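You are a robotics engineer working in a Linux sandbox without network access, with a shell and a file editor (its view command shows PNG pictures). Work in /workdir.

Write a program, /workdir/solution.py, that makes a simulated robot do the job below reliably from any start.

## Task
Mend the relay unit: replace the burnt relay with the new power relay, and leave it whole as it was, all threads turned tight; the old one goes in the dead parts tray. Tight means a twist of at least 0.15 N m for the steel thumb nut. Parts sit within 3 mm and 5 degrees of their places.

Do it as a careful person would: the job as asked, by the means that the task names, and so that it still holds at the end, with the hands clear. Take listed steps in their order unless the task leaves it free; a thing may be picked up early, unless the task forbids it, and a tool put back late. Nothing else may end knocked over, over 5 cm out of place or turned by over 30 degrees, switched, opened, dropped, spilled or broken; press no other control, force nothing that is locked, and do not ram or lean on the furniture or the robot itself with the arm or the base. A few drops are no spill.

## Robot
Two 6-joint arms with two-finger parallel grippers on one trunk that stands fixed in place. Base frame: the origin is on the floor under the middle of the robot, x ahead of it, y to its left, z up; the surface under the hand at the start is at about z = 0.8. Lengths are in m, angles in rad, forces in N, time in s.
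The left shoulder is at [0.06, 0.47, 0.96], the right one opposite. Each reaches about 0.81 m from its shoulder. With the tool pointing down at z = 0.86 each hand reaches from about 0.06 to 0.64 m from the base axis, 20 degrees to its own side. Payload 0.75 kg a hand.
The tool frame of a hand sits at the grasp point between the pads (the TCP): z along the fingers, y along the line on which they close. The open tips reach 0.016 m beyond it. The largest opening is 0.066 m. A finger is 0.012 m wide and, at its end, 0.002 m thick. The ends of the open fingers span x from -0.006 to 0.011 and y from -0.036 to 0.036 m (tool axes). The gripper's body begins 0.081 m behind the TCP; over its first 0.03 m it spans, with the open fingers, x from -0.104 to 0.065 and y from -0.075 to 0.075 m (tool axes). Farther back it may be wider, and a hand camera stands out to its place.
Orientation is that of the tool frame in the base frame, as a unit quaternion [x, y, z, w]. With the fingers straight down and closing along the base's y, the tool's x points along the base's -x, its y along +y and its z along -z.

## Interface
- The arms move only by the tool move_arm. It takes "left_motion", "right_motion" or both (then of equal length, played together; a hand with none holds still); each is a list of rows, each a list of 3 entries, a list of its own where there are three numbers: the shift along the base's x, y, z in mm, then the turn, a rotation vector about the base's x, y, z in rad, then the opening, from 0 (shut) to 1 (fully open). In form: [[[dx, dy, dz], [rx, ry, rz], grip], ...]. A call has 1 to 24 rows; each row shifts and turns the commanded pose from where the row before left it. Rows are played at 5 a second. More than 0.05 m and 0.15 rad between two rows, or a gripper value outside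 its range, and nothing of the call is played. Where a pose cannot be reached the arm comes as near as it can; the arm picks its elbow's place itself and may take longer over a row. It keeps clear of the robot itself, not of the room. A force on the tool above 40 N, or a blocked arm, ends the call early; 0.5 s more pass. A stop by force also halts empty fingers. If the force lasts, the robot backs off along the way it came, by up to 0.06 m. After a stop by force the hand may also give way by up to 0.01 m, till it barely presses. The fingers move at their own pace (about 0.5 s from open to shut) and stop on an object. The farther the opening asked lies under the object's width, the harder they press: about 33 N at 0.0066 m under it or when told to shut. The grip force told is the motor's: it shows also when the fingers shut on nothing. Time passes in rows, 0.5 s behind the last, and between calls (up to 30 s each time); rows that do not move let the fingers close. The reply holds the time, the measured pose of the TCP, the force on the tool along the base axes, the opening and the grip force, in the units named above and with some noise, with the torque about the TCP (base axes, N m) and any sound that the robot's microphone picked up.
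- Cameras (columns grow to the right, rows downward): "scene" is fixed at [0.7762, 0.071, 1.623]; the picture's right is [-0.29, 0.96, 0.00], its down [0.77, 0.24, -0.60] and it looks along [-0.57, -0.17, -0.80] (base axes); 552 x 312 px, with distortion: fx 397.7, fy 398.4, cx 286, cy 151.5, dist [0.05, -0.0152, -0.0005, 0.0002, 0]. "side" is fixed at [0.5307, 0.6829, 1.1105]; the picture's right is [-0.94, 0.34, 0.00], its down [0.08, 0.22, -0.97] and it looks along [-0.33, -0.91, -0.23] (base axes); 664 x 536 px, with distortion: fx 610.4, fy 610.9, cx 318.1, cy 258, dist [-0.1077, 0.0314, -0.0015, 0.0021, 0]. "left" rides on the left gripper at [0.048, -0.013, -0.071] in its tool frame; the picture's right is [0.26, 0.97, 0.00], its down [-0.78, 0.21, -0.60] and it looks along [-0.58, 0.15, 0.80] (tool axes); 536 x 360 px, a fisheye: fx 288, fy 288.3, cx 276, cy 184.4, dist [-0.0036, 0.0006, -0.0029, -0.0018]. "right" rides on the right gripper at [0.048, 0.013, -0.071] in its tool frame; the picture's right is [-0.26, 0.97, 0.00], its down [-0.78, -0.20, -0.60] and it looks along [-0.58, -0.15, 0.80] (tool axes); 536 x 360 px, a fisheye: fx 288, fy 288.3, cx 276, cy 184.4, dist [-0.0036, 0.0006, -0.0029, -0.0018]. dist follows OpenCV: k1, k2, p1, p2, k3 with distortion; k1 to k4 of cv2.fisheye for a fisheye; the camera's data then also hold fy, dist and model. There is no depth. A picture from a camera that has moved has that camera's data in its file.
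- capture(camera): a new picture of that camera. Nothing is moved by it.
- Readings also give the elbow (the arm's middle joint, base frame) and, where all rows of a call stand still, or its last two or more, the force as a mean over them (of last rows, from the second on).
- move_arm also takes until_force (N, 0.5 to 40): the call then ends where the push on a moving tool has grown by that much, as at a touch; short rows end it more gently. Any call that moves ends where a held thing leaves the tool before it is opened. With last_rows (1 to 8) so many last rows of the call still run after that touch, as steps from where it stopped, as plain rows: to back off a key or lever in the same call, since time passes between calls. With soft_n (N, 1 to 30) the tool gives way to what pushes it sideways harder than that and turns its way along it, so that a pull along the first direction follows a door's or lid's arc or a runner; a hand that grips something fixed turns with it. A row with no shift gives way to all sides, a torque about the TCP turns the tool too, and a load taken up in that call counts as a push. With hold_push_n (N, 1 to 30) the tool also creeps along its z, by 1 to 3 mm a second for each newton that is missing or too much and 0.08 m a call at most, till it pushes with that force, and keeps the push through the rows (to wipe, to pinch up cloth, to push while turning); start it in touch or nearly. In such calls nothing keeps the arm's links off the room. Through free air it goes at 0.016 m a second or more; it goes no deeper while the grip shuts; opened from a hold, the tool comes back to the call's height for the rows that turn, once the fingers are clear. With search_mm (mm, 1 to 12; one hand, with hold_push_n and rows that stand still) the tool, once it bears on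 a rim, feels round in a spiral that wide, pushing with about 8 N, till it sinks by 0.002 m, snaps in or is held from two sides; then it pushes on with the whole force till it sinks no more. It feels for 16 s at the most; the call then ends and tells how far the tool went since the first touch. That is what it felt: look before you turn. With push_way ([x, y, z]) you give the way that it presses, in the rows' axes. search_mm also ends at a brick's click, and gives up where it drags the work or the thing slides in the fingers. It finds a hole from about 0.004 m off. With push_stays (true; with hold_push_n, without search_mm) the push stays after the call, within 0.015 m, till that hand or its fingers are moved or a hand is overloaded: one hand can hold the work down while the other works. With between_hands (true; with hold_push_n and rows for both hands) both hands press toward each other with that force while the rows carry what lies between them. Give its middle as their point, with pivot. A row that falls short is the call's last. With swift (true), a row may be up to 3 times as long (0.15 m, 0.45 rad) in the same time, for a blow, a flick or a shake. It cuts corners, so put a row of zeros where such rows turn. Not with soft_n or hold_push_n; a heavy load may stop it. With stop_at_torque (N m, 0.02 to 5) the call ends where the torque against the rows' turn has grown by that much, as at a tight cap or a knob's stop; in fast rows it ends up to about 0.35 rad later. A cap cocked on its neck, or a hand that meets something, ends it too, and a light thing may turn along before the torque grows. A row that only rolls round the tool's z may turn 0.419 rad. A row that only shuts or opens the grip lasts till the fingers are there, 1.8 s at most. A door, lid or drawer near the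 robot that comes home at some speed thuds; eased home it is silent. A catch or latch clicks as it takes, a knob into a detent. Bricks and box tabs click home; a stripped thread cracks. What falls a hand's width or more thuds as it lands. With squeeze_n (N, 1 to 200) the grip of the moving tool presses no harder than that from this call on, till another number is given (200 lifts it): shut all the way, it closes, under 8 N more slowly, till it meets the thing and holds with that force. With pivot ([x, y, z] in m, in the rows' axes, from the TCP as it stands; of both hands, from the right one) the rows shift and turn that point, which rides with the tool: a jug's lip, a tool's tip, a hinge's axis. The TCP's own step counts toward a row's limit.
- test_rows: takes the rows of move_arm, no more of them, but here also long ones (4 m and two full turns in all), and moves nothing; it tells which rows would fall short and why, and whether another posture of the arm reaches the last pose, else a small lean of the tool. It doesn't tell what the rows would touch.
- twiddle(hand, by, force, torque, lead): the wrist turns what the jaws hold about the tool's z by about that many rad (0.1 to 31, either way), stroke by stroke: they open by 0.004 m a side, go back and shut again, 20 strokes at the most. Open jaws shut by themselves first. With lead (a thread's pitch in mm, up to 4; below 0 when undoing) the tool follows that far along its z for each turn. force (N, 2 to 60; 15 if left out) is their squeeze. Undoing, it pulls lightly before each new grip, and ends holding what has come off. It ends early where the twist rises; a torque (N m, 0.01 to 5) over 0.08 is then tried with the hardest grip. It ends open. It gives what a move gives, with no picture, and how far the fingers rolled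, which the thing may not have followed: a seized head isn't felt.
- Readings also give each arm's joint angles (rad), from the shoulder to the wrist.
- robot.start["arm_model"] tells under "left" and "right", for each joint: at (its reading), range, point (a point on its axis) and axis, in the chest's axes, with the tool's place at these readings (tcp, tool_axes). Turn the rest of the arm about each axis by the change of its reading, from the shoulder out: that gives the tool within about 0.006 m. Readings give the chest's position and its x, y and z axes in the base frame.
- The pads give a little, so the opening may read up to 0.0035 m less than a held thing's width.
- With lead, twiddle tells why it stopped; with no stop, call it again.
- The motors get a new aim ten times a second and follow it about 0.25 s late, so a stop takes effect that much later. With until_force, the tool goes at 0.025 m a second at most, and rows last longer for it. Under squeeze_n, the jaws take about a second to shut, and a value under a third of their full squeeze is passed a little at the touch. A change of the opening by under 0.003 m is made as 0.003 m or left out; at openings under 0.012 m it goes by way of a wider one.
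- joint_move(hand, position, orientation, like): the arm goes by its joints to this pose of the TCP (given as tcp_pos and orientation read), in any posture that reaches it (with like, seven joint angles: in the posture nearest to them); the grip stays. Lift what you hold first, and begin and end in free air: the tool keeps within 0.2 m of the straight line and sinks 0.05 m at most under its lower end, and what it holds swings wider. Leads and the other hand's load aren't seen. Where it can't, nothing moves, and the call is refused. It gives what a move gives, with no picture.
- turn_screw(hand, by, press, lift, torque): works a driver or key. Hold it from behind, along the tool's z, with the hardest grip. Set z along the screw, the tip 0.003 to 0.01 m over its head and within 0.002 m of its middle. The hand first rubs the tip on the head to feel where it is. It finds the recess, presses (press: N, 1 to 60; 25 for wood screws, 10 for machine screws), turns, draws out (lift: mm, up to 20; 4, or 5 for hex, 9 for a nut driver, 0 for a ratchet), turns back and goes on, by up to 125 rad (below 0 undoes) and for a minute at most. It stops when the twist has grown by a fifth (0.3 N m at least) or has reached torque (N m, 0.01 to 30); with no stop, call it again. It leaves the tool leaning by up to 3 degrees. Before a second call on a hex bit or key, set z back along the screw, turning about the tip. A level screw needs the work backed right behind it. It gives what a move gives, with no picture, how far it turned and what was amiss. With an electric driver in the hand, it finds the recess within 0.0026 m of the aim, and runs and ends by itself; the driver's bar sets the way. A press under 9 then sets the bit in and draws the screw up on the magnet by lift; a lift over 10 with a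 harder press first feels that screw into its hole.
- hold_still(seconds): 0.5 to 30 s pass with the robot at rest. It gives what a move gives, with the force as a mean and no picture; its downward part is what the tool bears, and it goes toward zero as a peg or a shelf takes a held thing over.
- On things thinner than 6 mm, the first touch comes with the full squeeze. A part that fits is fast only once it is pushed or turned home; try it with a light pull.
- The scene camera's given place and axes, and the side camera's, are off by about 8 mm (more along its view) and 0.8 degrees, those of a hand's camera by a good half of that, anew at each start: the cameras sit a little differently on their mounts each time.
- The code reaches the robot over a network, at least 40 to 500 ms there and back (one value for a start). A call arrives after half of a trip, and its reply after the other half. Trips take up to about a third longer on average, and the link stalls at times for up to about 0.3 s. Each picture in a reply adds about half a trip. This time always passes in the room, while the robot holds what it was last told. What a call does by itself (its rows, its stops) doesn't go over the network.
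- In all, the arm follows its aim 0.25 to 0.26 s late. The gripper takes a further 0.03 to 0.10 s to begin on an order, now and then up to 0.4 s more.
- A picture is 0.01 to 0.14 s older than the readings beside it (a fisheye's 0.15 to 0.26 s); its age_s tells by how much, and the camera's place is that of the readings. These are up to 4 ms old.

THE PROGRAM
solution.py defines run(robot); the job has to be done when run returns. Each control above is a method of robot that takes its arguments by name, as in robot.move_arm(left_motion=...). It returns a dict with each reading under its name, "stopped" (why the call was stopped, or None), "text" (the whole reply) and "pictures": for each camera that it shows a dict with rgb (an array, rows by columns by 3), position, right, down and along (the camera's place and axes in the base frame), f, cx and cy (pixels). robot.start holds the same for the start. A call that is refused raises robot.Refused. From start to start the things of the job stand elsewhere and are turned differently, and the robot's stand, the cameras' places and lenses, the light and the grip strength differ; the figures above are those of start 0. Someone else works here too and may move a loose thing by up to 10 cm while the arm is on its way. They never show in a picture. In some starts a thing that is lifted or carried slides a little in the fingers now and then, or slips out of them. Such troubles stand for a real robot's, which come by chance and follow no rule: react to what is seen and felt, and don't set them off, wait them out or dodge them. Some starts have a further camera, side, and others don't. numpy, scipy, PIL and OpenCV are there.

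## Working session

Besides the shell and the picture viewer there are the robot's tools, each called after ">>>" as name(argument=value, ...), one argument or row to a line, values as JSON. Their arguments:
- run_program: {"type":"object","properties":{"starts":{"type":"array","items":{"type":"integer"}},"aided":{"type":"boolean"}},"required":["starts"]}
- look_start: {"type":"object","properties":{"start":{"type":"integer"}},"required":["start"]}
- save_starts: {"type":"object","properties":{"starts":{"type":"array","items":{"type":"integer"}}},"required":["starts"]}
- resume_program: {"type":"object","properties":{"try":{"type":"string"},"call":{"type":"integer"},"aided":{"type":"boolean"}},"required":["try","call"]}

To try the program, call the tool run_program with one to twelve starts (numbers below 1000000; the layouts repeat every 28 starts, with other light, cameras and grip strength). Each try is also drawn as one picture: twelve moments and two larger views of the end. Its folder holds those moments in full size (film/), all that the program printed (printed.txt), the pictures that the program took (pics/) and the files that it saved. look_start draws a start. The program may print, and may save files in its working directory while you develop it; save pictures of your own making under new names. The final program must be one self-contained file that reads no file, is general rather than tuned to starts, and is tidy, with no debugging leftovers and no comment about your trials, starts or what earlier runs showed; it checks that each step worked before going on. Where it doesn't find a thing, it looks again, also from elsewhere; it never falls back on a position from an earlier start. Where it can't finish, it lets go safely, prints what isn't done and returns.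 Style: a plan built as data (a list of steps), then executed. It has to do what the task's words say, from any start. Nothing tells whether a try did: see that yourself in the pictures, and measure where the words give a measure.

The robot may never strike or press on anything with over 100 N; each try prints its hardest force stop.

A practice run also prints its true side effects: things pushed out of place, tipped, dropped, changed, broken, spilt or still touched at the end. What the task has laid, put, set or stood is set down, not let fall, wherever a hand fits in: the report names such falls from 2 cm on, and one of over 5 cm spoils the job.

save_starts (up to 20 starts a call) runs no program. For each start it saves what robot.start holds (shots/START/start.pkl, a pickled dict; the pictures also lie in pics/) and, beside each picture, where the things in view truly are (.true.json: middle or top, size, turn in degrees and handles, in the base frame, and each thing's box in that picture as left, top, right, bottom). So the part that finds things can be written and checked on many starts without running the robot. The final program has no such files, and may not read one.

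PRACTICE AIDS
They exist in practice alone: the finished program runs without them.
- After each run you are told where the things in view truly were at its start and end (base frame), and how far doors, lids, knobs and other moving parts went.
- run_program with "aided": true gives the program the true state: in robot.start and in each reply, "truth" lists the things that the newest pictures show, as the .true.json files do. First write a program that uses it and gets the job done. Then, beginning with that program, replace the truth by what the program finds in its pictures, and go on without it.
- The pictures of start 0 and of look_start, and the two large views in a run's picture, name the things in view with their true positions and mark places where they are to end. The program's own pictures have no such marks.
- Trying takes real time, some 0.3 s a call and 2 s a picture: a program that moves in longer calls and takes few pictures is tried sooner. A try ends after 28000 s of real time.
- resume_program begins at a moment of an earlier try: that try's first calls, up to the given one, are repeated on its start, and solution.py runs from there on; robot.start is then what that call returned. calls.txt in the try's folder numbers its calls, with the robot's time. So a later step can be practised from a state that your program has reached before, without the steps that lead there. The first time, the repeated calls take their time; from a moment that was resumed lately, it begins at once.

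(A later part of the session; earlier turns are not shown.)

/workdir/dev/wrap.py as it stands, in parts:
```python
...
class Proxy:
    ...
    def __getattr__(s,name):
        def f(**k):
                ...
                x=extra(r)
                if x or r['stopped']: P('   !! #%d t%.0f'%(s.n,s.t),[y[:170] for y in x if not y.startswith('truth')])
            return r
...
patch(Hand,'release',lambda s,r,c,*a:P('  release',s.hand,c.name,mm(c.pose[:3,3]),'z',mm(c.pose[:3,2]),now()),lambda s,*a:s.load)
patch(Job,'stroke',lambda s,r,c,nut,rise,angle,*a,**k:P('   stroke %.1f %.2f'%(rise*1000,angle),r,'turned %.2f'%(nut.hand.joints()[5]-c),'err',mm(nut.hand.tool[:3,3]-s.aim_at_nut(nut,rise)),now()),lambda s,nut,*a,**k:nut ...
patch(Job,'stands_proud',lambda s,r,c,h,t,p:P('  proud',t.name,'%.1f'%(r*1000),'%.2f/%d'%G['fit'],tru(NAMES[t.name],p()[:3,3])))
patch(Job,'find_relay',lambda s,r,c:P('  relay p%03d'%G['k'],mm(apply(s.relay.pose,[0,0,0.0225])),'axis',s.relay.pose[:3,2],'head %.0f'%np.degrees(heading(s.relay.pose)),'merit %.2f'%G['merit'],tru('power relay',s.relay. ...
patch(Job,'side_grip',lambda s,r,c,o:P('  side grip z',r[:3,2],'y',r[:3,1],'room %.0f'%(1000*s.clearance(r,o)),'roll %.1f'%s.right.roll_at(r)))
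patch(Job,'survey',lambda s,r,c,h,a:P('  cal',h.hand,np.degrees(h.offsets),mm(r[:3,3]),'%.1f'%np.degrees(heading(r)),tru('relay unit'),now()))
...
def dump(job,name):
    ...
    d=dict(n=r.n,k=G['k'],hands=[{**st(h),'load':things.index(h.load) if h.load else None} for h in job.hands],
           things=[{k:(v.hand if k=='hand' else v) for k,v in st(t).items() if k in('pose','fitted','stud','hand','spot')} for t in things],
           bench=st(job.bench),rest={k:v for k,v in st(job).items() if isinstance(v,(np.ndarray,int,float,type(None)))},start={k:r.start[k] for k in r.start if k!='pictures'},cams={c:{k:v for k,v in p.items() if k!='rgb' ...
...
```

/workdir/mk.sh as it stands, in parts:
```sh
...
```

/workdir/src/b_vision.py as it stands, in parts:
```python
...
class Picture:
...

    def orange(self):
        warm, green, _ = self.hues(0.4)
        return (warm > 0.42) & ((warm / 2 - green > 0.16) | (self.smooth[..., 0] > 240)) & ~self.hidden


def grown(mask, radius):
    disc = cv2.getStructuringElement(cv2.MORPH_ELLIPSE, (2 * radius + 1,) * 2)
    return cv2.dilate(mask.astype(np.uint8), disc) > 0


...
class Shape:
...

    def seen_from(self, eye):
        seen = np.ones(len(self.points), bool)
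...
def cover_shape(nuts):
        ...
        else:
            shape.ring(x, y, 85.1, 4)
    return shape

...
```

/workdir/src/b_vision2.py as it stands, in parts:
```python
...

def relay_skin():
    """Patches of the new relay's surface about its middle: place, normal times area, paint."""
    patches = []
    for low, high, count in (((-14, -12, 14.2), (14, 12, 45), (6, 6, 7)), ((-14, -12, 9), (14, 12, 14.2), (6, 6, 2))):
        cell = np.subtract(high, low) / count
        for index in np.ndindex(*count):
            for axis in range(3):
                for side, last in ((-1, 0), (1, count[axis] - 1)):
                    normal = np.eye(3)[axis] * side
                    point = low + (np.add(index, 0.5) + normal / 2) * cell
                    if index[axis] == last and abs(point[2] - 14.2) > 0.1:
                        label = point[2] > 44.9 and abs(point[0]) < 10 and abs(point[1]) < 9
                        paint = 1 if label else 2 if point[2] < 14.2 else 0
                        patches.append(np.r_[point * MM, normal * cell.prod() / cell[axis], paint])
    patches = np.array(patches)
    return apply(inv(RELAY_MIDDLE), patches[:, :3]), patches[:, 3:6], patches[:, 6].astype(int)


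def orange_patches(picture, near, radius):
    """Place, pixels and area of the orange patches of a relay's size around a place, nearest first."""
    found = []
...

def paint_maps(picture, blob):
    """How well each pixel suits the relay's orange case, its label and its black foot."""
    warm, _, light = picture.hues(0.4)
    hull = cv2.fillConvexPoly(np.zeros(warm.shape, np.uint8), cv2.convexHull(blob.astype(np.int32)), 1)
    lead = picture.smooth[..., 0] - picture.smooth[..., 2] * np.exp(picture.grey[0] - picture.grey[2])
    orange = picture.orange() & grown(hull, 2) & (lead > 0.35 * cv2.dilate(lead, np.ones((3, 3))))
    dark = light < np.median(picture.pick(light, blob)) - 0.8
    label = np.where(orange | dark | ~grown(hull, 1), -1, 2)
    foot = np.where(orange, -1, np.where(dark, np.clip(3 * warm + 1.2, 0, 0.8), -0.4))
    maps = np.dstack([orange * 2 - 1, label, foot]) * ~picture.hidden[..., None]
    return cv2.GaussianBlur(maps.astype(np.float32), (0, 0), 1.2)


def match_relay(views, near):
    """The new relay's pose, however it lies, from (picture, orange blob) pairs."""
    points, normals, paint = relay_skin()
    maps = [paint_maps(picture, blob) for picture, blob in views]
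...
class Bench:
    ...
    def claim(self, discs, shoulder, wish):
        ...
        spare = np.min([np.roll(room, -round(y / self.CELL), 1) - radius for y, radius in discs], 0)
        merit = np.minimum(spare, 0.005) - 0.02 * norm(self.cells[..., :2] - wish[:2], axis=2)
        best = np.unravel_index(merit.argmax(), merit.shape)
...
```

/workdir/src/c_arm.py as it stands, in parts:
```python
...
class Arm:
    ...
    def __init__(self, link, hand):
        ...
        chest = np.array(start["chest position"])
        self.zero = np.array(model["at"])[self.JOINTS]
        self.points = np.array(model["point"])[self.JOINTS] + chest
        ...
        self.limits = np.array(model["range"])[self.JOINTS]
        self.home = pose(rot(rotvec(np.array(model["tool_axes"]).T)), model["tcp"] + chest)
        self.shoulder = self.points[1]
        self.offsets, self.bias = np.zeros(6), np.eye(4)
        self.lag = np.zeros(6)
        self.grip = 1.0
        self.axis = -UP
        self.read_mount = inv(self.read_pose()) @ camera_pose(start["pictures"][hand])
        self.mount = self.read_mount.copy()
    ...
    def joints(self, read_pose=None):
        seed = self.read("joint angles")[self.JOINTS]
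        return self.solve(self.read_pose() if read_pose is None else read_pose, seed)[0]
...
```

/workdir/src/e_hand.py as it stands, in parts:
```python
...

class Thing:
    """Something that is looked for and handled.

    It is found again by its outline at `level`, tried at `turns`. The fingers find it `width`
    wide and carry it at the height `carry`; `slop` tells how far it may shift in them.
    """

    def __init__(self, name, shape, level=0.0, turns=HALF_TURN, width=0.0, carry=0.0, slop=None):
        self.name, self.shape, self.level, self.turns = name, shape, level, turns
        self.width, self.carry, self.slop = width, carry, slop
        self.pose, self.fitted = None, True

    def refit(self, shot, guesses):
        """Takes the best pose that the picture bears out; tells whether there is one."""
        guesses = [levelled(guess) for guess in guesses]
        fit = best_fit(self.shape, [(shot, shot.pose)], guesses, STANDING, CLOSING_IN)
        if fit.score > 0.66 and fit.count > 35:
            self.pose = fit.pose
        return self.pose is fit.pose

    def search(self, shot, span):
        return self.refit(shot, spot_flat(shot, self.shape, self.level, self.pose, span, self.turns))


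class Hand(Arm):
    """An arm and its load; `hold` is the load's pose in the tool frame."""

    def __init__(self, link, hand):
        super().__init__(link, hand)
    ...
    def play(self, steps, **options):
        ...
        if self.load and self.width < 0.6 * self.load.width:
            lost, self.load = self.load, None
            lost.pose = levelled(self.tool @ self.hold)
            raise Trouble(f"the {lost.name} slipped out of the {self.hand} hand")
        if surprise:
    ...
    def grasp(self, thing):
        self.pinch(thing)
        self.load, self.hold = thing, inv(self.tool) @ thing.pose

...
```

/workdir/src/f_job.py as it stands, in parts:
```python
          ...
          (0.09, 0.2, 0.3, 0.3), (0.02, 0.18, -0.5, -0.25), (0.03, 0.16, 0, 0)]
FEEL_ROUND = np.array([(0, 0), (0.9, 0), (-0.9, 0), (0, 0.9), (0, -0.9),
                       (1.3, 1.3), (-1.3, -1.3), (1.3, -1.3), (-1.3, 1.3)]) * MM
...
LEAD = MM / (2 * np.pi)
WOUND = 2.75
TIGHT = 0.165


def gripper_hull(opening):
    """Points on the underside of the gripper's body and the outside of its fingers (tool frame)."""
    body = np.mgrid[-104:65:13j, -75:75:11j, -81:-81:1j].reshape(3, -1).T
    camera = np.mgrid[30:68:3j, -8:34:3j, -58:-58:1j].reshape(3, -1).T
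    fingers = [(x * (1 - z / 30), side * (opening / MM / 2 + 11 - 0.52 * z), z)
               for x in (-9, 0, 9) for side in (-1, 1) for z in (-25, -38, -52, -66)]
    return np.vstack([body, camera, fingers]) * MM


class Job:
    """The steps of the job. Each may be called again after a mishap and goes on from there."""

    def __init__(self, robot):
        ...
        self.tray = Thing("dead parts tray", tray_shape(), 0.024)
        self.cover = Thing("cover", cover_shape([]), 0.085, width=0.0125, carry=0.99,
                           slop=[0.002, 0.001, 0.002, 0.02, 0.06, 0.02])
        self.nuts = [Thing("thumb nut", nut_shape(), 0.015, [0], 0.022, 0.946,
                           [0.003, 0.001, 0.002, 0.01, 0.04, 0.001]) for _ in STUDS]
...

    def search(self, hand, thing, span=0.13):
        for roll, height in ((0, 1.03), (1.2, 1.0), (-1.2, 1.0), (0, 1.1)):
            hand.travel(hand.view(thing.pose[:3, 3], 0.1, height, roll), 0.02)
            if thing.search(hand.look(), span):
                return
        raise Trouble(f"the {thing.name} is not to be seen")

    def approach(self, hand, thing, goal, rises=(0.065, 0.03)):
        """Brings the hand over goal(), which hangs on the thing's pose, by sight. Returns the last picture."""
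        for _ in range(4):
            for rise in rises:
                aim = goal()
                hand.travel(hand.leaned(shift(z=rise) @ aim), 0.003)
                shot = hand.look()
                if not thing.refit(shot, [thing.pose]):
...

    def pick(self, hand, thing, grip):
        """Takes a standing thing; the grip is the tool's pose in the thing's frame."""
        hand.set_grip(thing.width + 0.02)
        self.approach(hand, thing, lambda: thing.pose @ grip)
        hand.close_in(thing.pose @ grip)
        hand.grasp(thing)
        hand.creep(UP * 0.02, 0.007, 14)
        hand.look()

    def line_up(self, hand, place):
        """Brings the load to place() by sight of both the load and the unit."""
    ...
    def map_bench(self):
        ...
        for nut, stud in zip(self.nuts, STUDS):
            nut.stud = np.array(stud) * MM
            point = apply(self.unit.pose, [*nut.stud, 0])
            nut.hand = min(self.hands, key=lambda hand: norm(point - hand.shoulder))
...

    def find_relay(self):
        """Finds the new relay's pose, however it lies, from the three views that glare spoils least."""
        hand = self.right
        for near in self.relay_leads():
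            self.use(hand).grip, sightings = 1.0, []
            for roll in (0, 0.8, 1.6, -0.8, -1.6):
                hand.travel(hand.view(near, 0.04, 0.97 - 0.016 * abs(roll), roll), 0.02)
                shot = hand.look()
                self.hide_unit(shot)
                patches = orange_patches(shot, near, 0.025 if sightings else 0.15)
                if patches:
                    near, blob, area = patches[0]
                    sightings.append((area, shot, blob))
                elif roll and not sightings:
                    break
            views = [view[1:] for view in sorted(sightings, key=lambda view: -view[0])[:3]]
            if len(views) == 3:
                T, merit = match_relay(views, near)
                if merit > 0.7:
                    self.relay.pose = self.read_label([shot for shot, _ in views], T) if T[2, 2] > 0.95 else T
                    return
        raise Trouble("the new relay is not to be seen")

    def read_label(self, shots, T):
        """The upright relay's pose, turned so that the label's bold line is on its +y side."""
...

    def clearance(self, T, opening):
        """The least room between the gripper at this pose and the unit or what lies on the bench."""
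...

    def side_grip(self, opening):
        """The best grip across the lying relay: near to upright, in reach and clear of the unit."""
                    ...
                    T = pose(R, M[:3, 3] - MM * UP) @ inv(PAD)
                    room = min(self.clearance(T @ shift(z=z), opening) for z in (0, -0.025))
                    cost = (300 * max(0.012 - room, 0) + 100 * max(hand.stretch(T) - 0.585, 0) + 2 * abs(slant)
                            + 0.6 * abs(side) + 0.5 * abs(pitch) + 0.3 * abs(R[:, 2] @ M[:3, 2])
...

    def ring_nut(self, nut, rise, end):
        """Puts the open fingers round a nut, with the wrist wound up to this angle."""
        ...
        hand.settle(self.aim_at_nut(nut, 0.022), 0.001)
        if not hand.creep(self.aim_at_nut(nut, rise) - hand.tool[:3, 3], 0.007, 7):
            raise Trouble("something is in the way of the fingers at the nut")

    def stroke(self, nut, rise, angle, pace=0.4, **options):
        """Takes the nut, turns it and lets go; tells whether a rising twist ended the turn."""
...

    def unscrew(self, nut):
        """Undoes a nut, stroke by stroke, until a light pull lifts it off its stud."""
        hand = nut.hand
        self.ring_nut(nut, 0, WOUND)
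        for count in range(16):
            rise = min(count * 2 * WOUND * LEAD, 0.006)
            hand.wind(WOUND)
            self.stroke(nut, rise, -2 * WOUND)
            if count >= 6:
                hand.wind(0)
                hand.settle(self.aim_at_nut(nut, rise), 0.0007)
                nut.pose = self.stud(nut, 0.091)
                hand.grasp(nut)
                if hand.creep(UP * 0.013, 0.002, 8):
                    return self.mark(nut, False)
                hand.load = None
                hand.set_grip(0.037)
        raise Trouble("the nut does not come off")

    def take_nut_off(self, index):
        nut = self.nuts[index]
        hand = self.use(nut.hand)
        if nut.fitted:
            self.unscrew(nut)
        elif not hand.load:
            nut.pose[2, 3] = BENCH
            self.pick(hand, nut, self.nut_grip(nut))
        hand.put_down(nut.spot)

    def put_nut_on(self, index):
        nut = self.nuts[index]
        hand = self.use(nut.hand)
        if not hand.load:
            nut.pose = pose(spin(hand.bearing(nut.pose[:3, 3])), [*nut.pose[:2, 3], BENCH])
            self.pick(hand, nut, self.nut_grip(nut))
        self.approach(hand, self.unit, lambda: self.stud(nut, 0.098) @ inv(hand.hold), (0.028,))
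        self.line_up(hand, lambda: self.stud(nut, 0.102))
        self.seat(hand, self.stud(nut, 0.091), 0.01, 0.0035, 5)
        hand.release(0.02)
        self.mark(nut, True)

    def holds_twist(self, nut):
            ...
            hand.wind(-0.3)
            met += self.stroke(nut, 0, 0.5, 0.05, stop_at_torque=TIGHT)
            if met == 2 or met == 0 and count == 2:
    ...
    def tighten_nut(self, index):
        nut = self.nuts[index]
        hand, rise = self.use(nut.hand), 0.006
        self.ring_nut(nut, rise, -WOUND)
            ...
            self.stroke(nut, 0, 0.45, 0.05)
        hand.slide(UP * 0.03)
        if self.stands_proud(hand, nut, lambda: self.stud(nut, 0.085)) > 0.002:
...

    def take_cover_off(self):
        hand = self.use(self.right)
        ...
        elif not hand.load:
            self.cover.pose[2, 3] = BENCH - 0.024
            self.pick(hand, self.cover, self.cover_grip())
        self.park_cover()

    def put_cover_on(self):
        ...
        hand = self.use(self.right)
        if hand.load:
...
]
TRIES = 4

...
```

```bash
cd /workdir; cat > dev/t_relay.py <<'E'
exec(open('/workdir/dev/lib.py').read())
sys.path.insert(0,'/workdir/dev'); import truth,time,re
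from multiprocessing import Pool
cv2.setNumThreads(1)
sets=[]
for run in sorted(glob.glob('runs/02[89]_*')):
    r=truth.things(int(run[14:]))['power relay'][0]; sets.append((run[5:],['relay%d'%i for i in range(3)],np.array(r['centre']),None))
for run,k,near,ax in [('032_start0',20,(.437,-.359,.815),(.98,.17,0)),('032_start0',30,(.442,-.377,.815),(.98,.15,0)),('032_start0',36,(.365,-.665,.815),(0,1,0)),('032_start0',41,(.365,-.665,.815),(0,1,0)),
    ('032_start17',31,(.433,-.595,.815),(0,1,0)),('032_start17',20,(.497,-.25,.82),(-.75,-.63,-.2)),('032_start10',31,(.436,-.595,.815),(0,1,0)),('032_start10',36,(.436,-.595,.815),(0,1,0)),('032_start10',42,(.439,-.44,.823),(0,0,1)),('032_start10',20,(.401,-.223,.815),(0,-1,0)),
    ('032_start4',20,(.465,-.319,.824),(.96,.28,0)),('032_start4',31,(.515,-.62,.815),(0,1,0)),('032_start4',37,(.514,-.464,.823),(0,0,1))]:
    sets.append((run,['p%03d'%i for i in range(k,k+5)],np.array(near),np.array(ax)))
sets.append(('031_start15',['p020','p021','p022'],np.array([.364,-.312,.834]),UP))
if os.path.exists('dev/relay_sets.py'): exec(open('dev/relay_sets.py').read())
ref=pickle.load(open('dev/relay_ref.pkl','rb')) if os.path.exists('dev/relay_ref.pkl') else {}
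def one(a):
    run,names,near,ax=a; S=[]
    for n in names:
        s=pic(run+'/'+n); p=orange_patches(s,near,0.04)
        if p: S.append((p[0][2],s,p[0][1]))
    areas=[int(x[0]) for x in S]; V=[x[1:] for x in sorted(S,key=lambda x:-x[0])[:3]]
    if len(V)<3: return None,'%s %s few %s'%(run,names[0],areas)
    t=time.time(); T,m=match_relay(V,near); ax=ref.get(run) if ax is None else ax
    e=np.degrees(np.arccos(np.clip(unit(ax)@T[:3,2],-1,1))) if ax is not None else -1
    return T[:3,2],'%s %s m%.2f err %.0f d%s %s %.1fs'%(run,names[0],m,e,((apply(T,[0,0,.0225])-near)*1000).round().astype(int),areas,time.time()-t)
with Pool(4) as p: R=p.map(one,sets)
for r in R: print(r[1])
if not ref: pickle.dump({s[0]:r[0] for s,r in zip(sets,R) if s[3] is None},open('dev/relay_ref.pkl','wb'))
E
nproc; OMP_NUM_THREADS=1 python3 dev/t_relay.py
```

```text
2
028_start0 relay0 m1.01 err -1 d[ 4 -4 -3] [1141, 1060, 1231] 2.0s
028_start21 relay0 m0.93 err -1 d[-10  -6   0] [1188, 1083, 886] 1.8s
028_start22 relay0 m1.00 err -1 d[-2  6 -1] [991, 1208, 1184] 1.8s
028_start4 relay0 m0.88 err -1 d[ -7 -13   1] [959, 1083, 1185] 1.8s
029_start1 relay0 m0.95 err -1 d[ 0 -7  0] [1201, 1118, 958] 2.0s
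029_start10 relay0 m0.94 err -1 d[6 3 1] [1200, 982, 1117] 1.8s
029_start11 relay0 m0.95 err -1 d[-4  0  1] [1075, 1051, 1217] 2.0s
029_start12 relay0 m0.93 err -1 d[-3  4  2] [1123, 1152, 1215] 1.8s
029_start13 relay0 m0.91 err -1 d[ 0 -9  3] [1152, 1020, 1098] 1.7s
029_start17 relay0 m0.98 err -1 d[7 0 0] [1258, 1092, 1215] 1.8s
029_start2 relay0 m0.90 err -1 d[ 1 -2  1] [923, 1136, 1193] 1.8s
029_start3 relay0 m0.92 err -1 d[ 1 -5  1] [642, 570, 791] 1.7s
029_start5 relay0 m1.00 err -1 d[-11   8   1] [1299, 1119, 1100] 1.7s
029_start6 relay0 m0.92 err -1 d[-1 -5  1] [1046, 1046, 1153] 1.8s
029_start7 relay0 m0.98 err -1 d[ 1 -1  0] [1119, 937, 1066] 1.8s
029_start8 relay0 m0.90 err -1 d[-12  -6   2] [1024, 1038, 1203] 1.8s
032_start0 p020 m1.07 err 3 d[0 0 0] [1175, 1089, 1092, 1244, 1268] 1.7s
032_start0 p030 m0.94 err 2 d[ 0  0 -1] [875, 1046, 1157, 1080, 1175] 1.7s
032_start0 p036 m0.62 err 167 d[-1 18 -3] [417, 1096, 1019, 508] 1.7s
032_start0 p041 m0.65 err 166 d[-1 17 -2] [390, 1090, 1018, 571] 1.8s
032_start17 p031 few [815, 488]
032_start17 p020 m1.05 err 1 d[1 0 0] [1246, 1114, 1089, 1270, 1183] 1.8s
032_start10 p031 m0.85 err 90 d[-7  7  5] [1097, 1125, 974, 762] 1.8s
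032_start10 p036 m0.85 err 5 d[2 1 0] [1103, 1123, 968, 590] 1.8s
032_start10 p042 m0.94 err 2 d[ 1  1 -4] [726, 788, 703, 738, 454] 1.8s
032_start10 p020 m0.95 err 3 d[ 1 -1 -1] [1198, 1022, 1025, 1202, 1028] 1.3s
032_start4 p020 m0.91 err 3 d[0 0 0] [897, 1019, 1075, 1100, 1181] 1.4s
032_start4 p031 m1.03 err 1 d[ 0 -3 -3] [1195, 1214, 1050, 1072, 1084] 1.0s
032_start4 p037 m0.99 err 2 d[ 0  0 -2] [708, 797, 756, 791, 733] 1.5s
031_start15 p020 m0.89 err 1 d[ 1  0 -1] [637, 543, 714] 0.9s
```

```bash
cd /workdir; cp src/b_vision2.py /tmp/b2_old.py; python3 - <<'E'
p='src/b_vision.py'; s=open(p).read()
old=s[s.index('    def orange(self):'):s.index('def grown(')]
new='''    def orange(self):
        """Orange, or the yellow that glare makes of it."""
        warm, green, _ = self.hues(0.4)
        glare = (warm > 0.2) & (self.smooth[..., 0] > 0.88 * self.smooth[..., 0].max())
        return (glare | (warm > 0.42) & (warm / 2 - green > 0.16)) & ~self.hidden


'''
s=s.replace(old,new); open(p,'w').write(s)
p='src/b_vision2.py'; s=open(p).read()
old=s[s.index('def paint_maps'):s.index('def match_relay')]
new='''def paint_maps(picture, blob):
    """How well each pixel suits the relay's orange case, its label, its black foot and its pins."""
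    warm, _, light = picture.hues(0.4)
    hull = cv2.fillConvexPoly(np.zeros(warm.shape, np.uint8), cv2.convexHull(blob.astype(np.int32)), 1)
    lead = picture.smooth[..., 0] - picture.smooth[..., 2] * np.exp(picture.grey[0] - picture.grey[2])
    orange = picture.orange() & grown(hull, 2) & (lead > 0.3 * cv2.dilate(lead, np.ones((3, 3))))
    bench = np.median(light[grown(hull, 16) & ~grown(hull, 6)])
    plain, lighter = np.clip(4 * warm + 1.4, -0.4, 0.8), np.clip(2 * (light - bench), 0, 1)
    label = np.where(orange | ~grown(hull, 1), -1, 3 * lighter - 1)
    foot = np.where(orange, -1, np.where(hull, plain - 1.4 * lighter, plain))
    pins = np.where(grown(hull, 2), 0, lighter * (plain > 0.4))
    maps = np.dstack([orange * 2 - 1, label, foot, pins]) * ~picture.hidden[..., None]
    return cv2.GaussianBlur(maps.astype(np.float32), (0, 0), 1.2)


'''
s=s.replace(old,new)
old=s[s.index('def relay_skin'):s.index('def orange_patches')]
new='''def relay_skin():
    """Patches of the new relay's surface about its middle: place, normal times area, paint."""
    patches = []
    for paint, low, high, count in ((0, (-14, -12, 14.2), (14, 12, 45), (6, 6, 7)),
                                    (2, (-14, -12, 9), (14, 12, 14.2), (6, 6, 2)),
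                                    (3, (-8, -9, 0), (8, 9, 9), (4, 4, 2))):
        cell = np.subtract(high, low) / count
        for index in np.ndindex(*count):
            for axis in range(3):
                for side, last in ((-1, 0), (1, count[axis] - 1)):
                    normal = np.eye(3)[axis] * side
                    point = low + (np.add(index, 0.5) + normal / 2) * cell
                    if index[axis] == last and (axis < 2 or (paint, side) in ((0, 1), (2, -1))):
                        label = axis == 2 and paint == 0 and abs(point[0]) < 10 and abs(point[1]) < 9
                        patches.append(np.r_[point * MM, normal * cell.prod() / cell[axis], paint + label])
    patches = np.array(patches)
    return apply(inv(RELAY_MIDDLE), patches[:, :3]), patches[:, 3:6], patches[:, 6].astype(int)


'''
s=s.replace(old,new)
open(p,'w').write(s)
E
OMP_NUM_THREADS=1 python3 dev/t_relay.py
```

```text
028_start0 relay0 m1.11 err 4 d[ 4 -4 -2] [1141, 1060, 1231] 2.0s
028_start21 relay0 m1.00 err 1 d[-10  -6  -1] [1188, 1083, 886] 1.8s
028_start22 relay0 m1.08 err 1 d[-2  6 -1] [991, 1208, 1184] 2.0s
028_start4 relay0 m0.99 err 3 d[ -7 -13   1] [959, 1083, 1185] 1.9s
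029_start1 relay0 m1.03 err 3 d[ 1 -7  0] [1201, 1118, 958] 1.9s
029_start10 relay0 m1.12 err 2 d[6 3 1] [1200, 982, 1117] 1.8s
029_start11 relay0 m1.02 err 2 d[-4  0  1] [1075, 1051, 1217] 1.9s
029_start12 relay0 m1.04 err 2 d[-3  3  2] [1123, 1152, 1215] 1.8s
029_start13 relay0 m0.94 err 1 d[ 0 -9  3] [1152, 1020, 1098] 1.7s
029_start17 relay0 m1.03 err 1 d[7 0 1] [1258, 1092, 1215] 1.7s
029_start2 relay0 m1.10 err 3 d[ 1 -2  1] [923, 1136, 1193] 1.7s
029_start3 relay0 m0.91 err 0 d[ 1 -5  1] [642, 570, 791] 1.8s
029_start5 relay0 m1.03 err 2 d[-11   7   1] [1299, 1119, 1100] 1.7s
029_start6 relay0 m0.97 err 2 d[-1 -5  1] [1046, 1046, 1153] 1.9s
029_start7 relay0 m1.05 err 1 d[ 1 -1  0] [1119, 937, 1066] 1.7s
029_start8 relay0 m1.04 err 4 d[-12  -6   2] [1024, 1038, 1203] 1.9s
032_start0 p020 m1.16 err 1 d[0 0 0] [1175, 1089, 1092, 1244, 1268] 1.8s
032_start0 p030 m1.15 err 2 d[0 0 0] [875, 1046, 1157, 1080, 1175] 1.8s
032_start0 p036 m1.06 err 2 d[-1 -1 -1] [821, 1106, 1019, 946] 1.7s
032_start0 p041 m1.06 err 1 d[-1 -1 -1] [799, 1111, 1018, 945] 1.8s
032_start17 p031 few [1060, 749]
032_start17 p020 m1.14 err 3 d[0 0 0] [1246, 1114, 1089, 1270, 1183] 1.9s
032_start10 p031 m1.09 err 0 d[ 2 -1 -1] [1097, 1125, 974, 949] 1.9s
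032_start10 p036 m1.09 err 2 d[2 0 0] [1103, 1123, 968, 924] 1.9s
032_start10 p042 m0.98 err 2 d[ 1  0 -3] [768, 788, 733, 746, 514] 1.9s
032_start10 p020 m1.14 err 2 d[ 1  0 -1] [1198, 1022, 1025, 1202, 1028] 1.2s
032_start4 p020 m1.03 err 2 d[ 0 -1  1] [897, 1019, 1075, 1100, 1181] 1.3s
032_start4 p031 m1.10 err 1 d[ 0 -3 -3] [1195, 1214, 1050, 1072, 1084] 1.0s
032_start4 p037 m0.99 err 2 d[ 0  0 -2] [717, 797, 756, 791, 735] 1.5s
031_start15 p020 m0.91 err 2 d[1 0 0] [649, 584, 716] 0.9s
```

```bash
cd /workdir; cat > /tmp/a.py <<'E'
exec(open('/workdir/dev/lib.py').read())
for r,ks,near in(('032_start0',range(36,41),(0.365,-0.665)),('032_start17',range(31,36),(0.433,-0.595)),('032_start10',range(31,36),(0.436,-0.595))):
  for k in ks:
    s=pic('%s/p%03d'%(r,k)); u=s.pixels(np.array([*near,0.826])); w,g,l=s.hues(0.4)
    print(r,k,s.colours(u[None])[0],s.smooth[...,0].max(),np.percentile(s.smooth[...,0],99.9),'%.2f %.2f'%(s.pick(w,u),s.pick(g,u)),s.grey-s.grey[1])
E
python3 /tmp/a.py
```

```text
032_start0 36 [254.18 237.48 168.35] 255.0 254.99701 0.30 0.13 [ 0.05  0.   -0.07]
032_start0 37 [255.   213.65 100.31] 255.0 254.9907 0.76 0.27 [ 0.06  0.   -0.09]
032_start0 38 [207.27 128.55  32.45] 254.99998 254.71326 1.65 0.40 [ 0.05  0.   -0.08]
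032_start0 39 [242.52 241.43 241.21] 249.87256 244.202 -0.10 -0.02 [ 0.04  0.   -0.07]
032_start0 40 [253.99 234.   149.82] 254.99998 254.96957 0.38 0.16 [ 0.05  0.   -0.09]
032_start17 31 [229.57 225.16 171.98] 234.74698 231.34706 0.10 0.11 [ 0.07  0.   -0.11]
032_start17 32 [226.68 174.09  79.5 ] 234.24957 229.07222 0.86 0.24 [ 0.06  0.   -0.09]
032_start17 33 [212.72 206.11 147.62] 218.17136 214.81964 0.16 0.13 [ 0.08  0.   -0.12]
032_start17 34 [246.11 241.52 237.65] 250.83878 246.24867 -0.11 -0.02 [ 0.06  0.   -0.09]
032_start17 35 [231.75 229.28 205.1 ] 237.55087 232.52492 -0.07 0.04 [ 0.08  0.   -0.11]
032_start10 31 [254.89 195.9   82.85] 255.0 254.93666 1.00 0.27 [ 0.03  0.   -0.07]
032_start10 32 [255.   178.11  44.63] 255.0 254.98808 1.63 0.47 [ 0.02  0.   -0.05]
032_start10 33 [254.36 209.8   71.38] 255.0 254.98384 1.16 0.41 [ 0.02  0.   -0.06]
032_start10 34 [253.6  254.74 253.9 ] 254.99995 254.92445 -0.07 -0.01 [ 0.02  0.   -0.05]
032_start10 35 [254.34 227.03 137.68] 255.0 254.98589 0.53 0.17 [ 0.02  0.   -0.05]
```

```bash
cd /workdir; sed -n 105,112p runs/032_start0/calls.txt | cut -c1-420; sed -n 361,366p runs/032_start4/calls.txt | cut -c1-420; cat > /tmp/a.py <<'E'
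exec(open('/workdir/dev/lib.py').read())
sheet([draw(pic(p),None,None,sc=1.3) for p in ('031_start15/p035','031_start15/p038','031_start15/p039','031_start15/p067')],2)
E
python3 /tmp/a.py
```

```text
105 198.1 s move_arm
106 199.5 s move_arm
107 201.1 s move_arm
108 202.7 s move_arm
109 204.8 s move_arm
110 206.6 s hold_still
111 208.4 s move_arm
112 210.3 s move_arm
361 547.0 s move_arm
362 548.0 s move_arm
363 549.7 s move_arm
364 551.3 s hold_still
365 552.5 s move_arm
366 554.1 s move_arm
```

View /workdir/v/a.png

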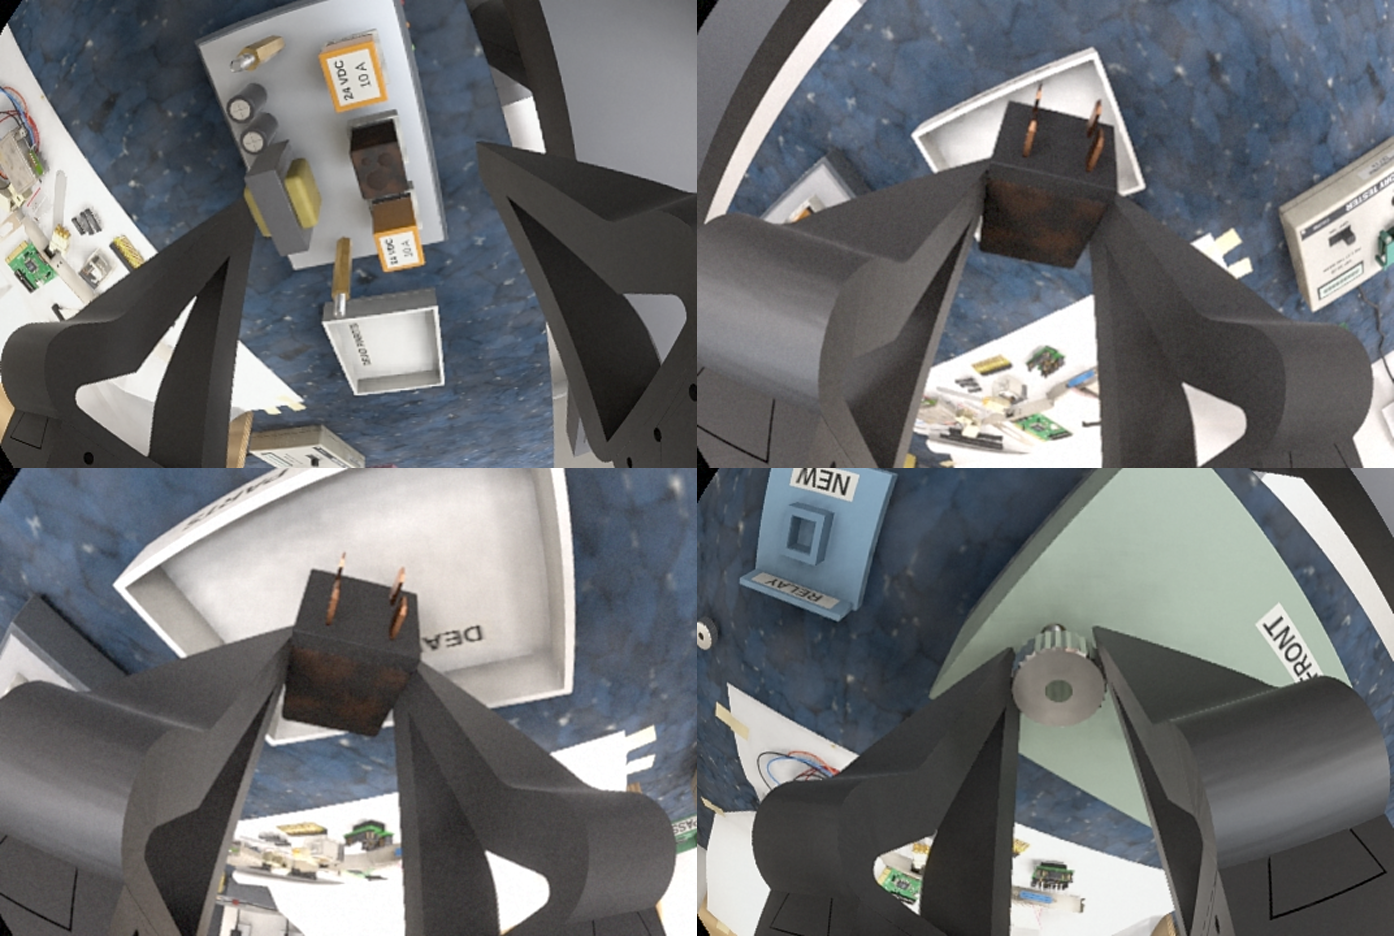

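```bash
cd /workdir; python3 - <<'E'
def edit(p,pairs):
    s=open(p).read()
    for a,b in pairs:
        if isinstance(a,tuple):
            i=s.index(a[0]); j=s.index(a[1],i); s=s[:i]+b+s[j:]
        else:
            assert s.count(a)==1,(p,a,s.count(a)); s=s.replace(a,b)
    open(p,'w').write(s)
open('dev/ed.py','w').write('''def edit(p,pairs):
    p='/workdir/'+p; s=open(p).read()
    for a,b in pairs:
        if isinstance(a,tuple):
            assert s.count(a[0])==1,(p,a[0],s.count(a[0]))
            i=s.index(a[0]); j=s.index(a[1],i) if a[1] else len(s); s=s[:i]+b+s[j:]
        else:
            assert s.count(a)==1,(p,a,s.count(a)); s=s.replace(a,b)
    open(p,'w').write(s)
''')
edit('src/b_vision.py',[("glare = (warm > 0.2) & (self","glare = (warm / 2 + green > 0.12) & (self"),
('''    def seen_from(self, eye):''','''    def room(self, points):
        """At least how far each point is from the solids."""
        return np.min([(points @ normals.T - limits).max(1) for normals, limits in self.solids], 0)

    def seen_from(self, eye):''')])
edit('src/b_vision2.py',[("merit = np.minimum(spare, 0.005) - 0.02 * norm(self.cells[..., :2] - wish[:2], axis=2)",
"merit = np.minimum(spare, 0.005) + 0.1 * np.minimum(spare, 0.03)\n        merit -= 0.02 * norm(self.cells[..., :2] - wish[:2], axis=2)")])
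edit('src/c_arm.py',[(('        self.zero = np.array','        self.shoulder = self.points[1]'),
'''        self.home = pose(rot(rotvec(np.array(model["tool_axes"]).T)), model["tcp"] + chest)
        self.points = np.array(model["point"])[self.JOINTS] + chest
        axes = unit(np.array(model["axis"])[self.JOINTS])
        self.signs = np.r_[np.ones(5), np.sign(axes[5] @ self.home[:3, 2])]
        self.axes = axes * self.signs[:, None]
        self.zero = np.array(model["at"])[self.JOINTS] * self.signs
'''),
('seed = self.read("joint angles")[self.JOINTS]','seed = self.read("joint angles")[self.JOINTS] * self.signs')])
edit('src/e_hand.py',[(('class Thing:','class Hand(Arm)'),'''class Thing:
    """Something that is looked for and handled.

    It is found again by its outline at `level`, tried at `turns` and with its origin on each of
    `floors`. The fingers find it `width` wide and carry it at the height `carry`; `slop` tells
    how far it may shift in them.
    """

    def __init__(self, name, shape, level=0.0, turns=HALF_TURN, floors=(BENCH,), width=0.0, carry=0.0, slop=None):
        self.name, self.shape, self.level, self.turns, self.floors = name, shape, level, turns, floors
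        self.width, self.carry, self.slop = width, carry, slop
        self.pose, self.fitted, self.lost = None, True, False

    def refit(self, shot, guesses):
        """Takes the best pose that the picture bears out; tells whether there is one."""
        spread = np.multiply(STANDING, [1, 1, 2, 6, 6, 1] if self.lost else 1)
        fit = best_fit(self.shape, [(shot, shot.pose)], map(levelled, guesses), spread, CLOSING_IN)
        if fit.score > 0.66 and fit.count > 35:
            self.pose = fit.pose
        return self.pose is fit.pose

    def search(self, shot, span):
        places = [shift(z=floor - self.pose[2, 3]) @ self.pose for floor in self.floors]
        return self.refit(shot, [guess for near in places
                                 for guess in spot_flat(shot, self.shape, self.level, near, span, self.turns)])


'''),
('''            lost, self.load = self.load, None
            lost.pose = levelled(self.tool @ self.hold)
            raise Trouble(f"the {lost.name} slipped out of the {self.hand} hand")''',
'''            thing, self.load = self.load, None
            thing.pose, thing.lost = self.carried, True
            raise Trouble(f"the {thing.name} slipped out of the {self.hand} hand")'''),
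('''        self.load, self.hold = thing, inv(self.tool) @ thing.pose''','''        self.load, self.hold, thing.lost = thing, inv(self.tool) @ thing.pose, False'''),
])
edit('src/f_job.py',[
(('def gripper_hull','class Job'),'''def gripper_hull(opening):
    """Points on the underside of the gripper's body and on its fingers (tool frame), and the room each needs."""
    body = np.mgrid[-104:65:13j, -75:75:11j, -81:-81:1j].reshape(3, -1).T
    camera = np.mgrid[30:68:3j, -8:34:3j, -58:-58:1j].reshape(3, -1).T
    fingers = [(x, side * (opening / MM / 2 + y), z) for z in np.arange(15, -67, -4.5) for side in (-1, 1)
               for x in np.linspace(0.36 * z - 7, 12 - 0.18 * z, 4) for y in (1.6 - 0.1 * z, 10 - 0.52 * z)]
    points = np.vstack([body, camera, fingers]) * MM
    return points, np.interp(-points[:, 2], [-0.016, 0.06], [0.003, 0.012])


'''),
('''        self.cover = Thing("cover", cover_shape([]), 0.085, width=0.0125, carry=0.99,
                           slop=[0.002, 0.001, 0.002, 0.02, 0.06, 0.02])
        self.nuts = [Thing("thumb nut", nut_shape(), 0.015, [0], 0.022, 0.946,''',
'''        self.cover = Thing("cover", cover_shape([]), 0.085, floors=(BENCH - 0.024, BENCH + 0.006), width=0.0125,
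                           carry=0.99, slop=[0.002, 0.001, 0.002, 0.02, 0.06, 0.02])
        self.nuts = [Thing("thumb nut", nut_shape(), 0.015, [0], (BENCH, BENCH + 0.088), 0.022, 0.946,'''),
(('    def search(self, hand, thing','    def approach('),'''    def search(self, hand, thing, span=0.13):
        if not hand.load:
            hand.grip = 1.0
        for roll, height in ((0, 1.03), (1.2, 1.0), (-1.2, 1.0), (2.5, 1.0), (0, 1.1)):
            hand.travel(hand.view(thing.pose[:3, 3], 0.09, height, roll), 0.02)
            shot = hand.look()
            for nut in self.nuts:
                if thing in self.nuts and nut is not thing:
                    shot.hide(apply(self.stud(nut, 0.085) if nut.fitted else nut.pose, nut.shape.points), 4)
            if thing.search(shot, span):
                return
        raise Trouble(f"the {thing.name} is not to be seen")

'''),
('''        for _ in range(4):
            for rise in rises:
                aim = goal()''','''        opening = hand.grip
        for _ in range(4):
            for rise in rises:
                hand.grip, aim = opening, goal()'''),
(('    def pick(self, hand','    def line_up'),'''    def pick(self, hand, thing, grip):
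        """Takes a standing thing; grip() is the tool's pose for that."""
        hand.grip = (thing.width + 0.02) / 0.066
        self.approach(hand, thing, grip)
        hand.close_in(grip())
        hand.grasp(thing)
        hand.creep(UP * 0.02, 0.007, 14)
        hand.look()

'''),
(('    def find_relay(self):','    def read_label(self'),'''    def find_relay(self):
        """Finds the new relay's pose, however it lies, from the three views that glare spoils least."""
        hand = self.right
        for near in self.relay_leads():
            self.use(hand).grip, sightings = 1.0, []
            for count, (back, roll) in enumerate(RELAY_VIEWS):
                hand.travel(hand.view(near, back, 0.95, roll), 0.02)
                shot = hand.look()
                self.hide_unit(shot)
                for near, blob, area in orange_patches(shot, near, 0.025 if sightings else 0.15)[:1]:
                    sightings.append((area, shot, blob))
                views = [view[1:] for view in sorted(sightings, key=lambda view: -view[0])[:3]]
                if count == 1 and not views:
                    break
                if count >= 4 and len(views) == 3 and any(view[0] is shot or count == 4 for view in views):
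                    T, merit = match_relay(views, near)
                    if merit > 0.8:
                        self.relay.pose = self.read_label([view[0] for view in views], T) if T[2, 2] > 0.95 else T
                        self.relay.lost = False
                        return
        raise Trouble("the new relay is not to be seen")

'''),
('FEEL_ROUND = np.array(','RELAY_VIEWS = [(0.09, 0), (0.08, 0.9), (0.06, 1.8), (0.08, -0.9), (0.05, -1.8), (0.04, 0.3), (0.08, 2.6), (0.11, 1.3)]\nFEEL_ROUND = np.array('),
(('    def clearance(self','    def side_grip'),'''    def crowding(self, T, opening):
        """By how much the gripper, on its way in to this pose, lacks room."""
        points, needs = gripper_hull(opening)
        points, needs = apply(T, np.vstack([points, points - UP * 0.025])), np.tile(needs, 2)
        things = [self.unit, self.tray] + [self.cover] * (not self.cover.fitted)
        rooms = [thing.shape.room(apply(inv(thing.pose), points)) for thing in things]
        rooms.append(points[:, 2] - BENCH - 2 * (needs - 0.003))
        return max((needs - np.min(rooms, 0)).max(), 0)

'''),
('''                    room = min(self.clearance(T @ shift(z=z), opening) for z in (0, -0.025))
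                    cost = (300 * max(0.012 - room, 0) + 100''','''                    cost = (300 * self.crowding(T, opening) + 100'''),
(('    def unscrew(self','        self.approach(hand, self.unit, lambda: self.stud(nut, 0.098)'),'''    def unscrew(self, nut):
        """Undoes a nut, stroke by stroke, until a light pull lifts it off its stud."""
        hand = nut.hand
        self.ring_nut(nut, WOUND)
        for _ in range(16):
            hand.wind(WOUND)
            self.stroke(nut, -2 * WOUND)
            if nut.rise == THREAD:
                hand.wind(0)
                hand.settle(self.aim_at_nut(nut, nut.rise), 0.0007)
                nut.pose = self.stud(nut, 0.085 + nut.rise)
                hand.grasp(nut)
                if hand.creep(UP * 0.013, 0.002, 8):
                    return self.mark(nut, False)
                hand.load = None
                hand.set_grip(0.037)
        raise Trouble("the nut does not come off")

    def find_nut(self, nut):
        """Looks for a nut that has slipped; it may have fallen onto its stud."""
        self.approach(nut.hand, self.unit, lambda: self.stud(nut, 0.085) @ self.nut_grip(nut), (0.06,))
        self.search(nut.hand, nut)
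        self.mark(nut, norm(gap(nut.pose, self.stud(nut, 0))[:2]) < 0.003)
        nut.lost, nut.rise = False, THREAD

    def pick_nut(self, nut):
        """Takes a loose nut from the side on which the fingers have room."""
        hand, grip = nut.hand, self.nut_grip(nut)

        def goal():
            point, choices = nut.pose[:3, 3], []
            for roll in np.arange(-1.5, 1.6, 0.25):
                T = pose(spin(hand.bearing(point) + roll), point)
                choices.append((self.crowding(T @ grip, 0.042) + max(hand.stretch(T @ grip) - hand.REACH, 0)
                                + 0.001 * abs(roll), T))
            nut.pose = min(choices, key=lambda choice: choice[0])[1]
            return hand.leaned(nut.pose @ grip, apply(nut.pose, UP * 0.0095))

        self.pick(hand, nut, goal)

    def take_nut_off(self, index):
        nut = self.nuts[index]
        hand = self.use(nut.hand)
        if nut.lost:
            self.find_nut(nut)
        if nut.fitted:
            self.unscrew(nut)
        elif not hand.load:
            self.pick_nut(nut)
        hand.put_down(nut.spot)

    def put_nut_on(self, index):
        nut = self.nuts[index]
        hand = self.use(nut.hand)
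        if nut.lost:
            self.find_nut(nut)
        if nut.fitted:
            return
        if not hand.load:
            self.pick_nut(nut)
'''),
('''        hand.release(0.02)
        self.mark(nut, True)''','''        hand.release(0.02)
        nut.rise = THREAD
        self.mark(nut, True)'''),
('def ring_nut(self, nut, rise, end):','def ring_nut(self, nut, end):'),
('if not hand.creep(self.aim_at_nut(nut, rise) - hand.tool','if not hand.creep(self.aim_at_nut(nut, nut.rise) - hand.tool'),
(('    def stroke(self','    def unscrew'),'''    def stroke(self, nut, angle, pace=0.4, **options):
        """Takes the nut, turns it and lets go; tells whether a rising twist ended the turn."""
        hand = nut.hand
        hand.settle(self.aim_at_nut(nut, nut.rise), 0.001)
        hand.pinch(nut)
        before = hand.joints()[5]
        reply = hand.play(hand.rolls(angle, -angle * LEAD, pace), **options)
        nut.rise = np.clip(nut.rise - (hand.joints()[5] - before) * LEAD, 0, THREAD)
        hand.set_grip(0.037)
        return bool(reply["stopped"])

'''),
('met += self.stroke(nut, 0, 0.5, 0.05,','met += self.stroke(nut, 0.5, 0.05,'),
(('        hand, rise = self.use(nut.hand), 0.006','        hand.slide(UP * 0.03)'),'''        hand = self.use(nut.hand)
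        self.ring_nut(nut, -WOUND)
        for _ in range(16):
            hand.wind(-WOUND)
            if self.stroke(nut, 2 * WOUND, stop_at_torque=0.13):
                if self.holds_twist(nut):
                    break
                self.ring_nut(nut, -WOUND)
        else:
            raise Trouble("the nut does not get tight")
        for _ in range(2):
            hand.wind(-0.3)
            self.stroke(nut, 0.45, 0.05)
'''),
('            nut.stud = np.array(stud) * MM\n','            nut.stud, nut.rise = np.array(stud) * MM, 0.0\n'),
('WOUND = 2.75\n','THREAD = 0.006\nWOUND = 2.75\n'),
(('    def take_cover_off(self)','    def put_cover_on'),'''    def pick_cover(self):
        """Takes the loose cover from the bench, or from the unit if it has fallen back there."""
        hand, grip = self.right, self.cover_grip()
        if self.cover.lost:
            self.cover.pose = levelled(self.cover.pose)
            self.search(hand, self.cover)
        self.pick(hand, self.cover, lambda: hand.within_roll(self.cover.pose @ grip))
        if norm(gap(hand.carried, self.unit.pose)[:2]) < 0.05:
            self.lift_cover()

    def lift_cover(self):
        hand = self.right
        if not hand.creep(UP * (BENCH + 0.087 - hand.carried[2, 3]), 0.008, 14):
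            hand.creep(-UP * 0.09, 0.005, 5)
            hand.release()
            self.cover.lost = True
            raise Trouble("the cover sticks")

    def take_cover_off(self):
        hand = self.use(self.right)
        if self.cover.fitted:
            hand.grip = 0.5
            self.approach(hand, self.unit, lambda: self.unit.pose @ self.cover_grip())
            hand.close_in(self.unit.pose @ self.cover_grip())
            self.cover.pose = self.unit.pose
            hand.grasp(self.cover)
            self.mark(self.cover, False)
            self.lift_cover()
        elif not hand.load:
            self.pick_cover()
        self.park_cover()

'''),
('''        if hand.load:
            self.park_cover()
        hand.grip = 0.7''','''        if hand.load or self.cover.lost:
            self.take_cover_off()
        hand.grip = 0.7'''),
('''        self.cover.pose[2, 3] = BENCH - 0.024
        self.pick(hand, self.cover, self.cover_grip())
        hand.travel''','''        self.pick_cover()
        hand.travel'''),
('''                grip = hand.within_roll(self.relay.pose @ pose(ALONG, UP * 0.047))
                self.pick(hand, self.relay, inv(self.relay.pose) @ grip)''','''                self.pick(hand, self.relay, lambda: hand.within_roll(self.relay.pose @ pose(ALONG, UP * 0.047)))'''),
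('TRIES = 4','TRIES = 5'),
])
edit('dev/wrap.py',[
("if x or r['stopped']: P('   !! #%d t%.0f'%(s.n,s.t),[y[:170] for y in x if not y.startswith('truth')])","x=[y[:130] for y in x if not y.startswith(('truth','stops so far'))]\n                if x and x!=s.__dict__.get('last'): P('   !! #%d t%.0f'%(s.n,s.t),x)\n                s.last=x"),
("patch(Job,'stroke',lambda s,r,c,nut,rise,angle,*a,**k:P('   stroke %.1f %.2f'%(rise*1000,angle),r,'turned %.2f'%(nut.hand.joints()[5]-c),'err',mm(nut.hand.tool[:3,3]-s.aim_at_nut(nut,rise)),now())","patch(Job,'stroke',lambda s,r,c,nut,angle,*a,**k:P('   stroke %.1f %.2f'%(nut.rise*1000,angle),r,'turned %.2f'%(nut.hand.joints()[5]-c),'err',mm(nut.hand.tool[:3,3]-s.aim_at_nut(nut,nut.rise)),now())"),
("'room %.0f'%(1000*s.clearance(r,o))","'crowd %.0f'%(1000*s.crowding(r,o))"),
("('pose','fitted','stud','hand','spot')","('pose','fitted','stud','hand','spot','lost','rise')"),
])
E
grep -n "limits" src/c_arm.py src/e_hand.py src/f_job.py; OMP_NUM_THREADS=1 python3 dev/t_relay.py | grep -E "start17|start3|start15|p04|p037"
```

```text
029_start17 relay0 m1.03 err 1 d[7 0 1] [1258, 1092, 1215] 2.0s
029_start3 relay0 m0.91 err 0 d[ 1 -5  1] [642, 570, 791] 2.3s
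032_start0 p041 m1.06 err 1 d[-1 -1 -1] [909, 1111, 1018, 945] 2.2s
032_start17 p031 m0.97 err 2 d[ 2  0 -4] [946, 1086, 945] 2.3s
032_start17 p020 m1.14 err 3 d[0 0 0] [1246, 1114, 1089, 1270, 1183] 2.1s
032_start10 p042 m0.98 err 2 d[ 1  1 -4] [760, 788, 728, 742, 495] 2.0s
032_start4 p037 m0.99 err 2 d[ 0  0 -2] [715, 797, 756, 791, 734] 1.8s
031_start15 p020 m0.91 err 0 d[1 0 0] [649, 586, 716] 1.7s
```

```bash
cd /workdir; python3 - <<'E'
exec(open('dev/ed.py').read())
edit('src/b_vision.py',[("shape.ring(x, y, 85.1, 4)\n","shape.ring(x, y, 85.1, 4).drum(x, y, 85, 97, 3)\n")])
edit('src/e_hand.py',[('''            thing.pose, thing.lost = self.carried, True
''','''            thing.pose, thing.lost = self.carried, True
            self.set_grip(thing.width + 0.014)
            self.slide(UP * 0.03)
''')])
E
./mk.sh dev/wrap.py; python3 -m pyflakes src/../solution.py 2>&1 | head
```

```text
python3.13: No module named pyflakes
```

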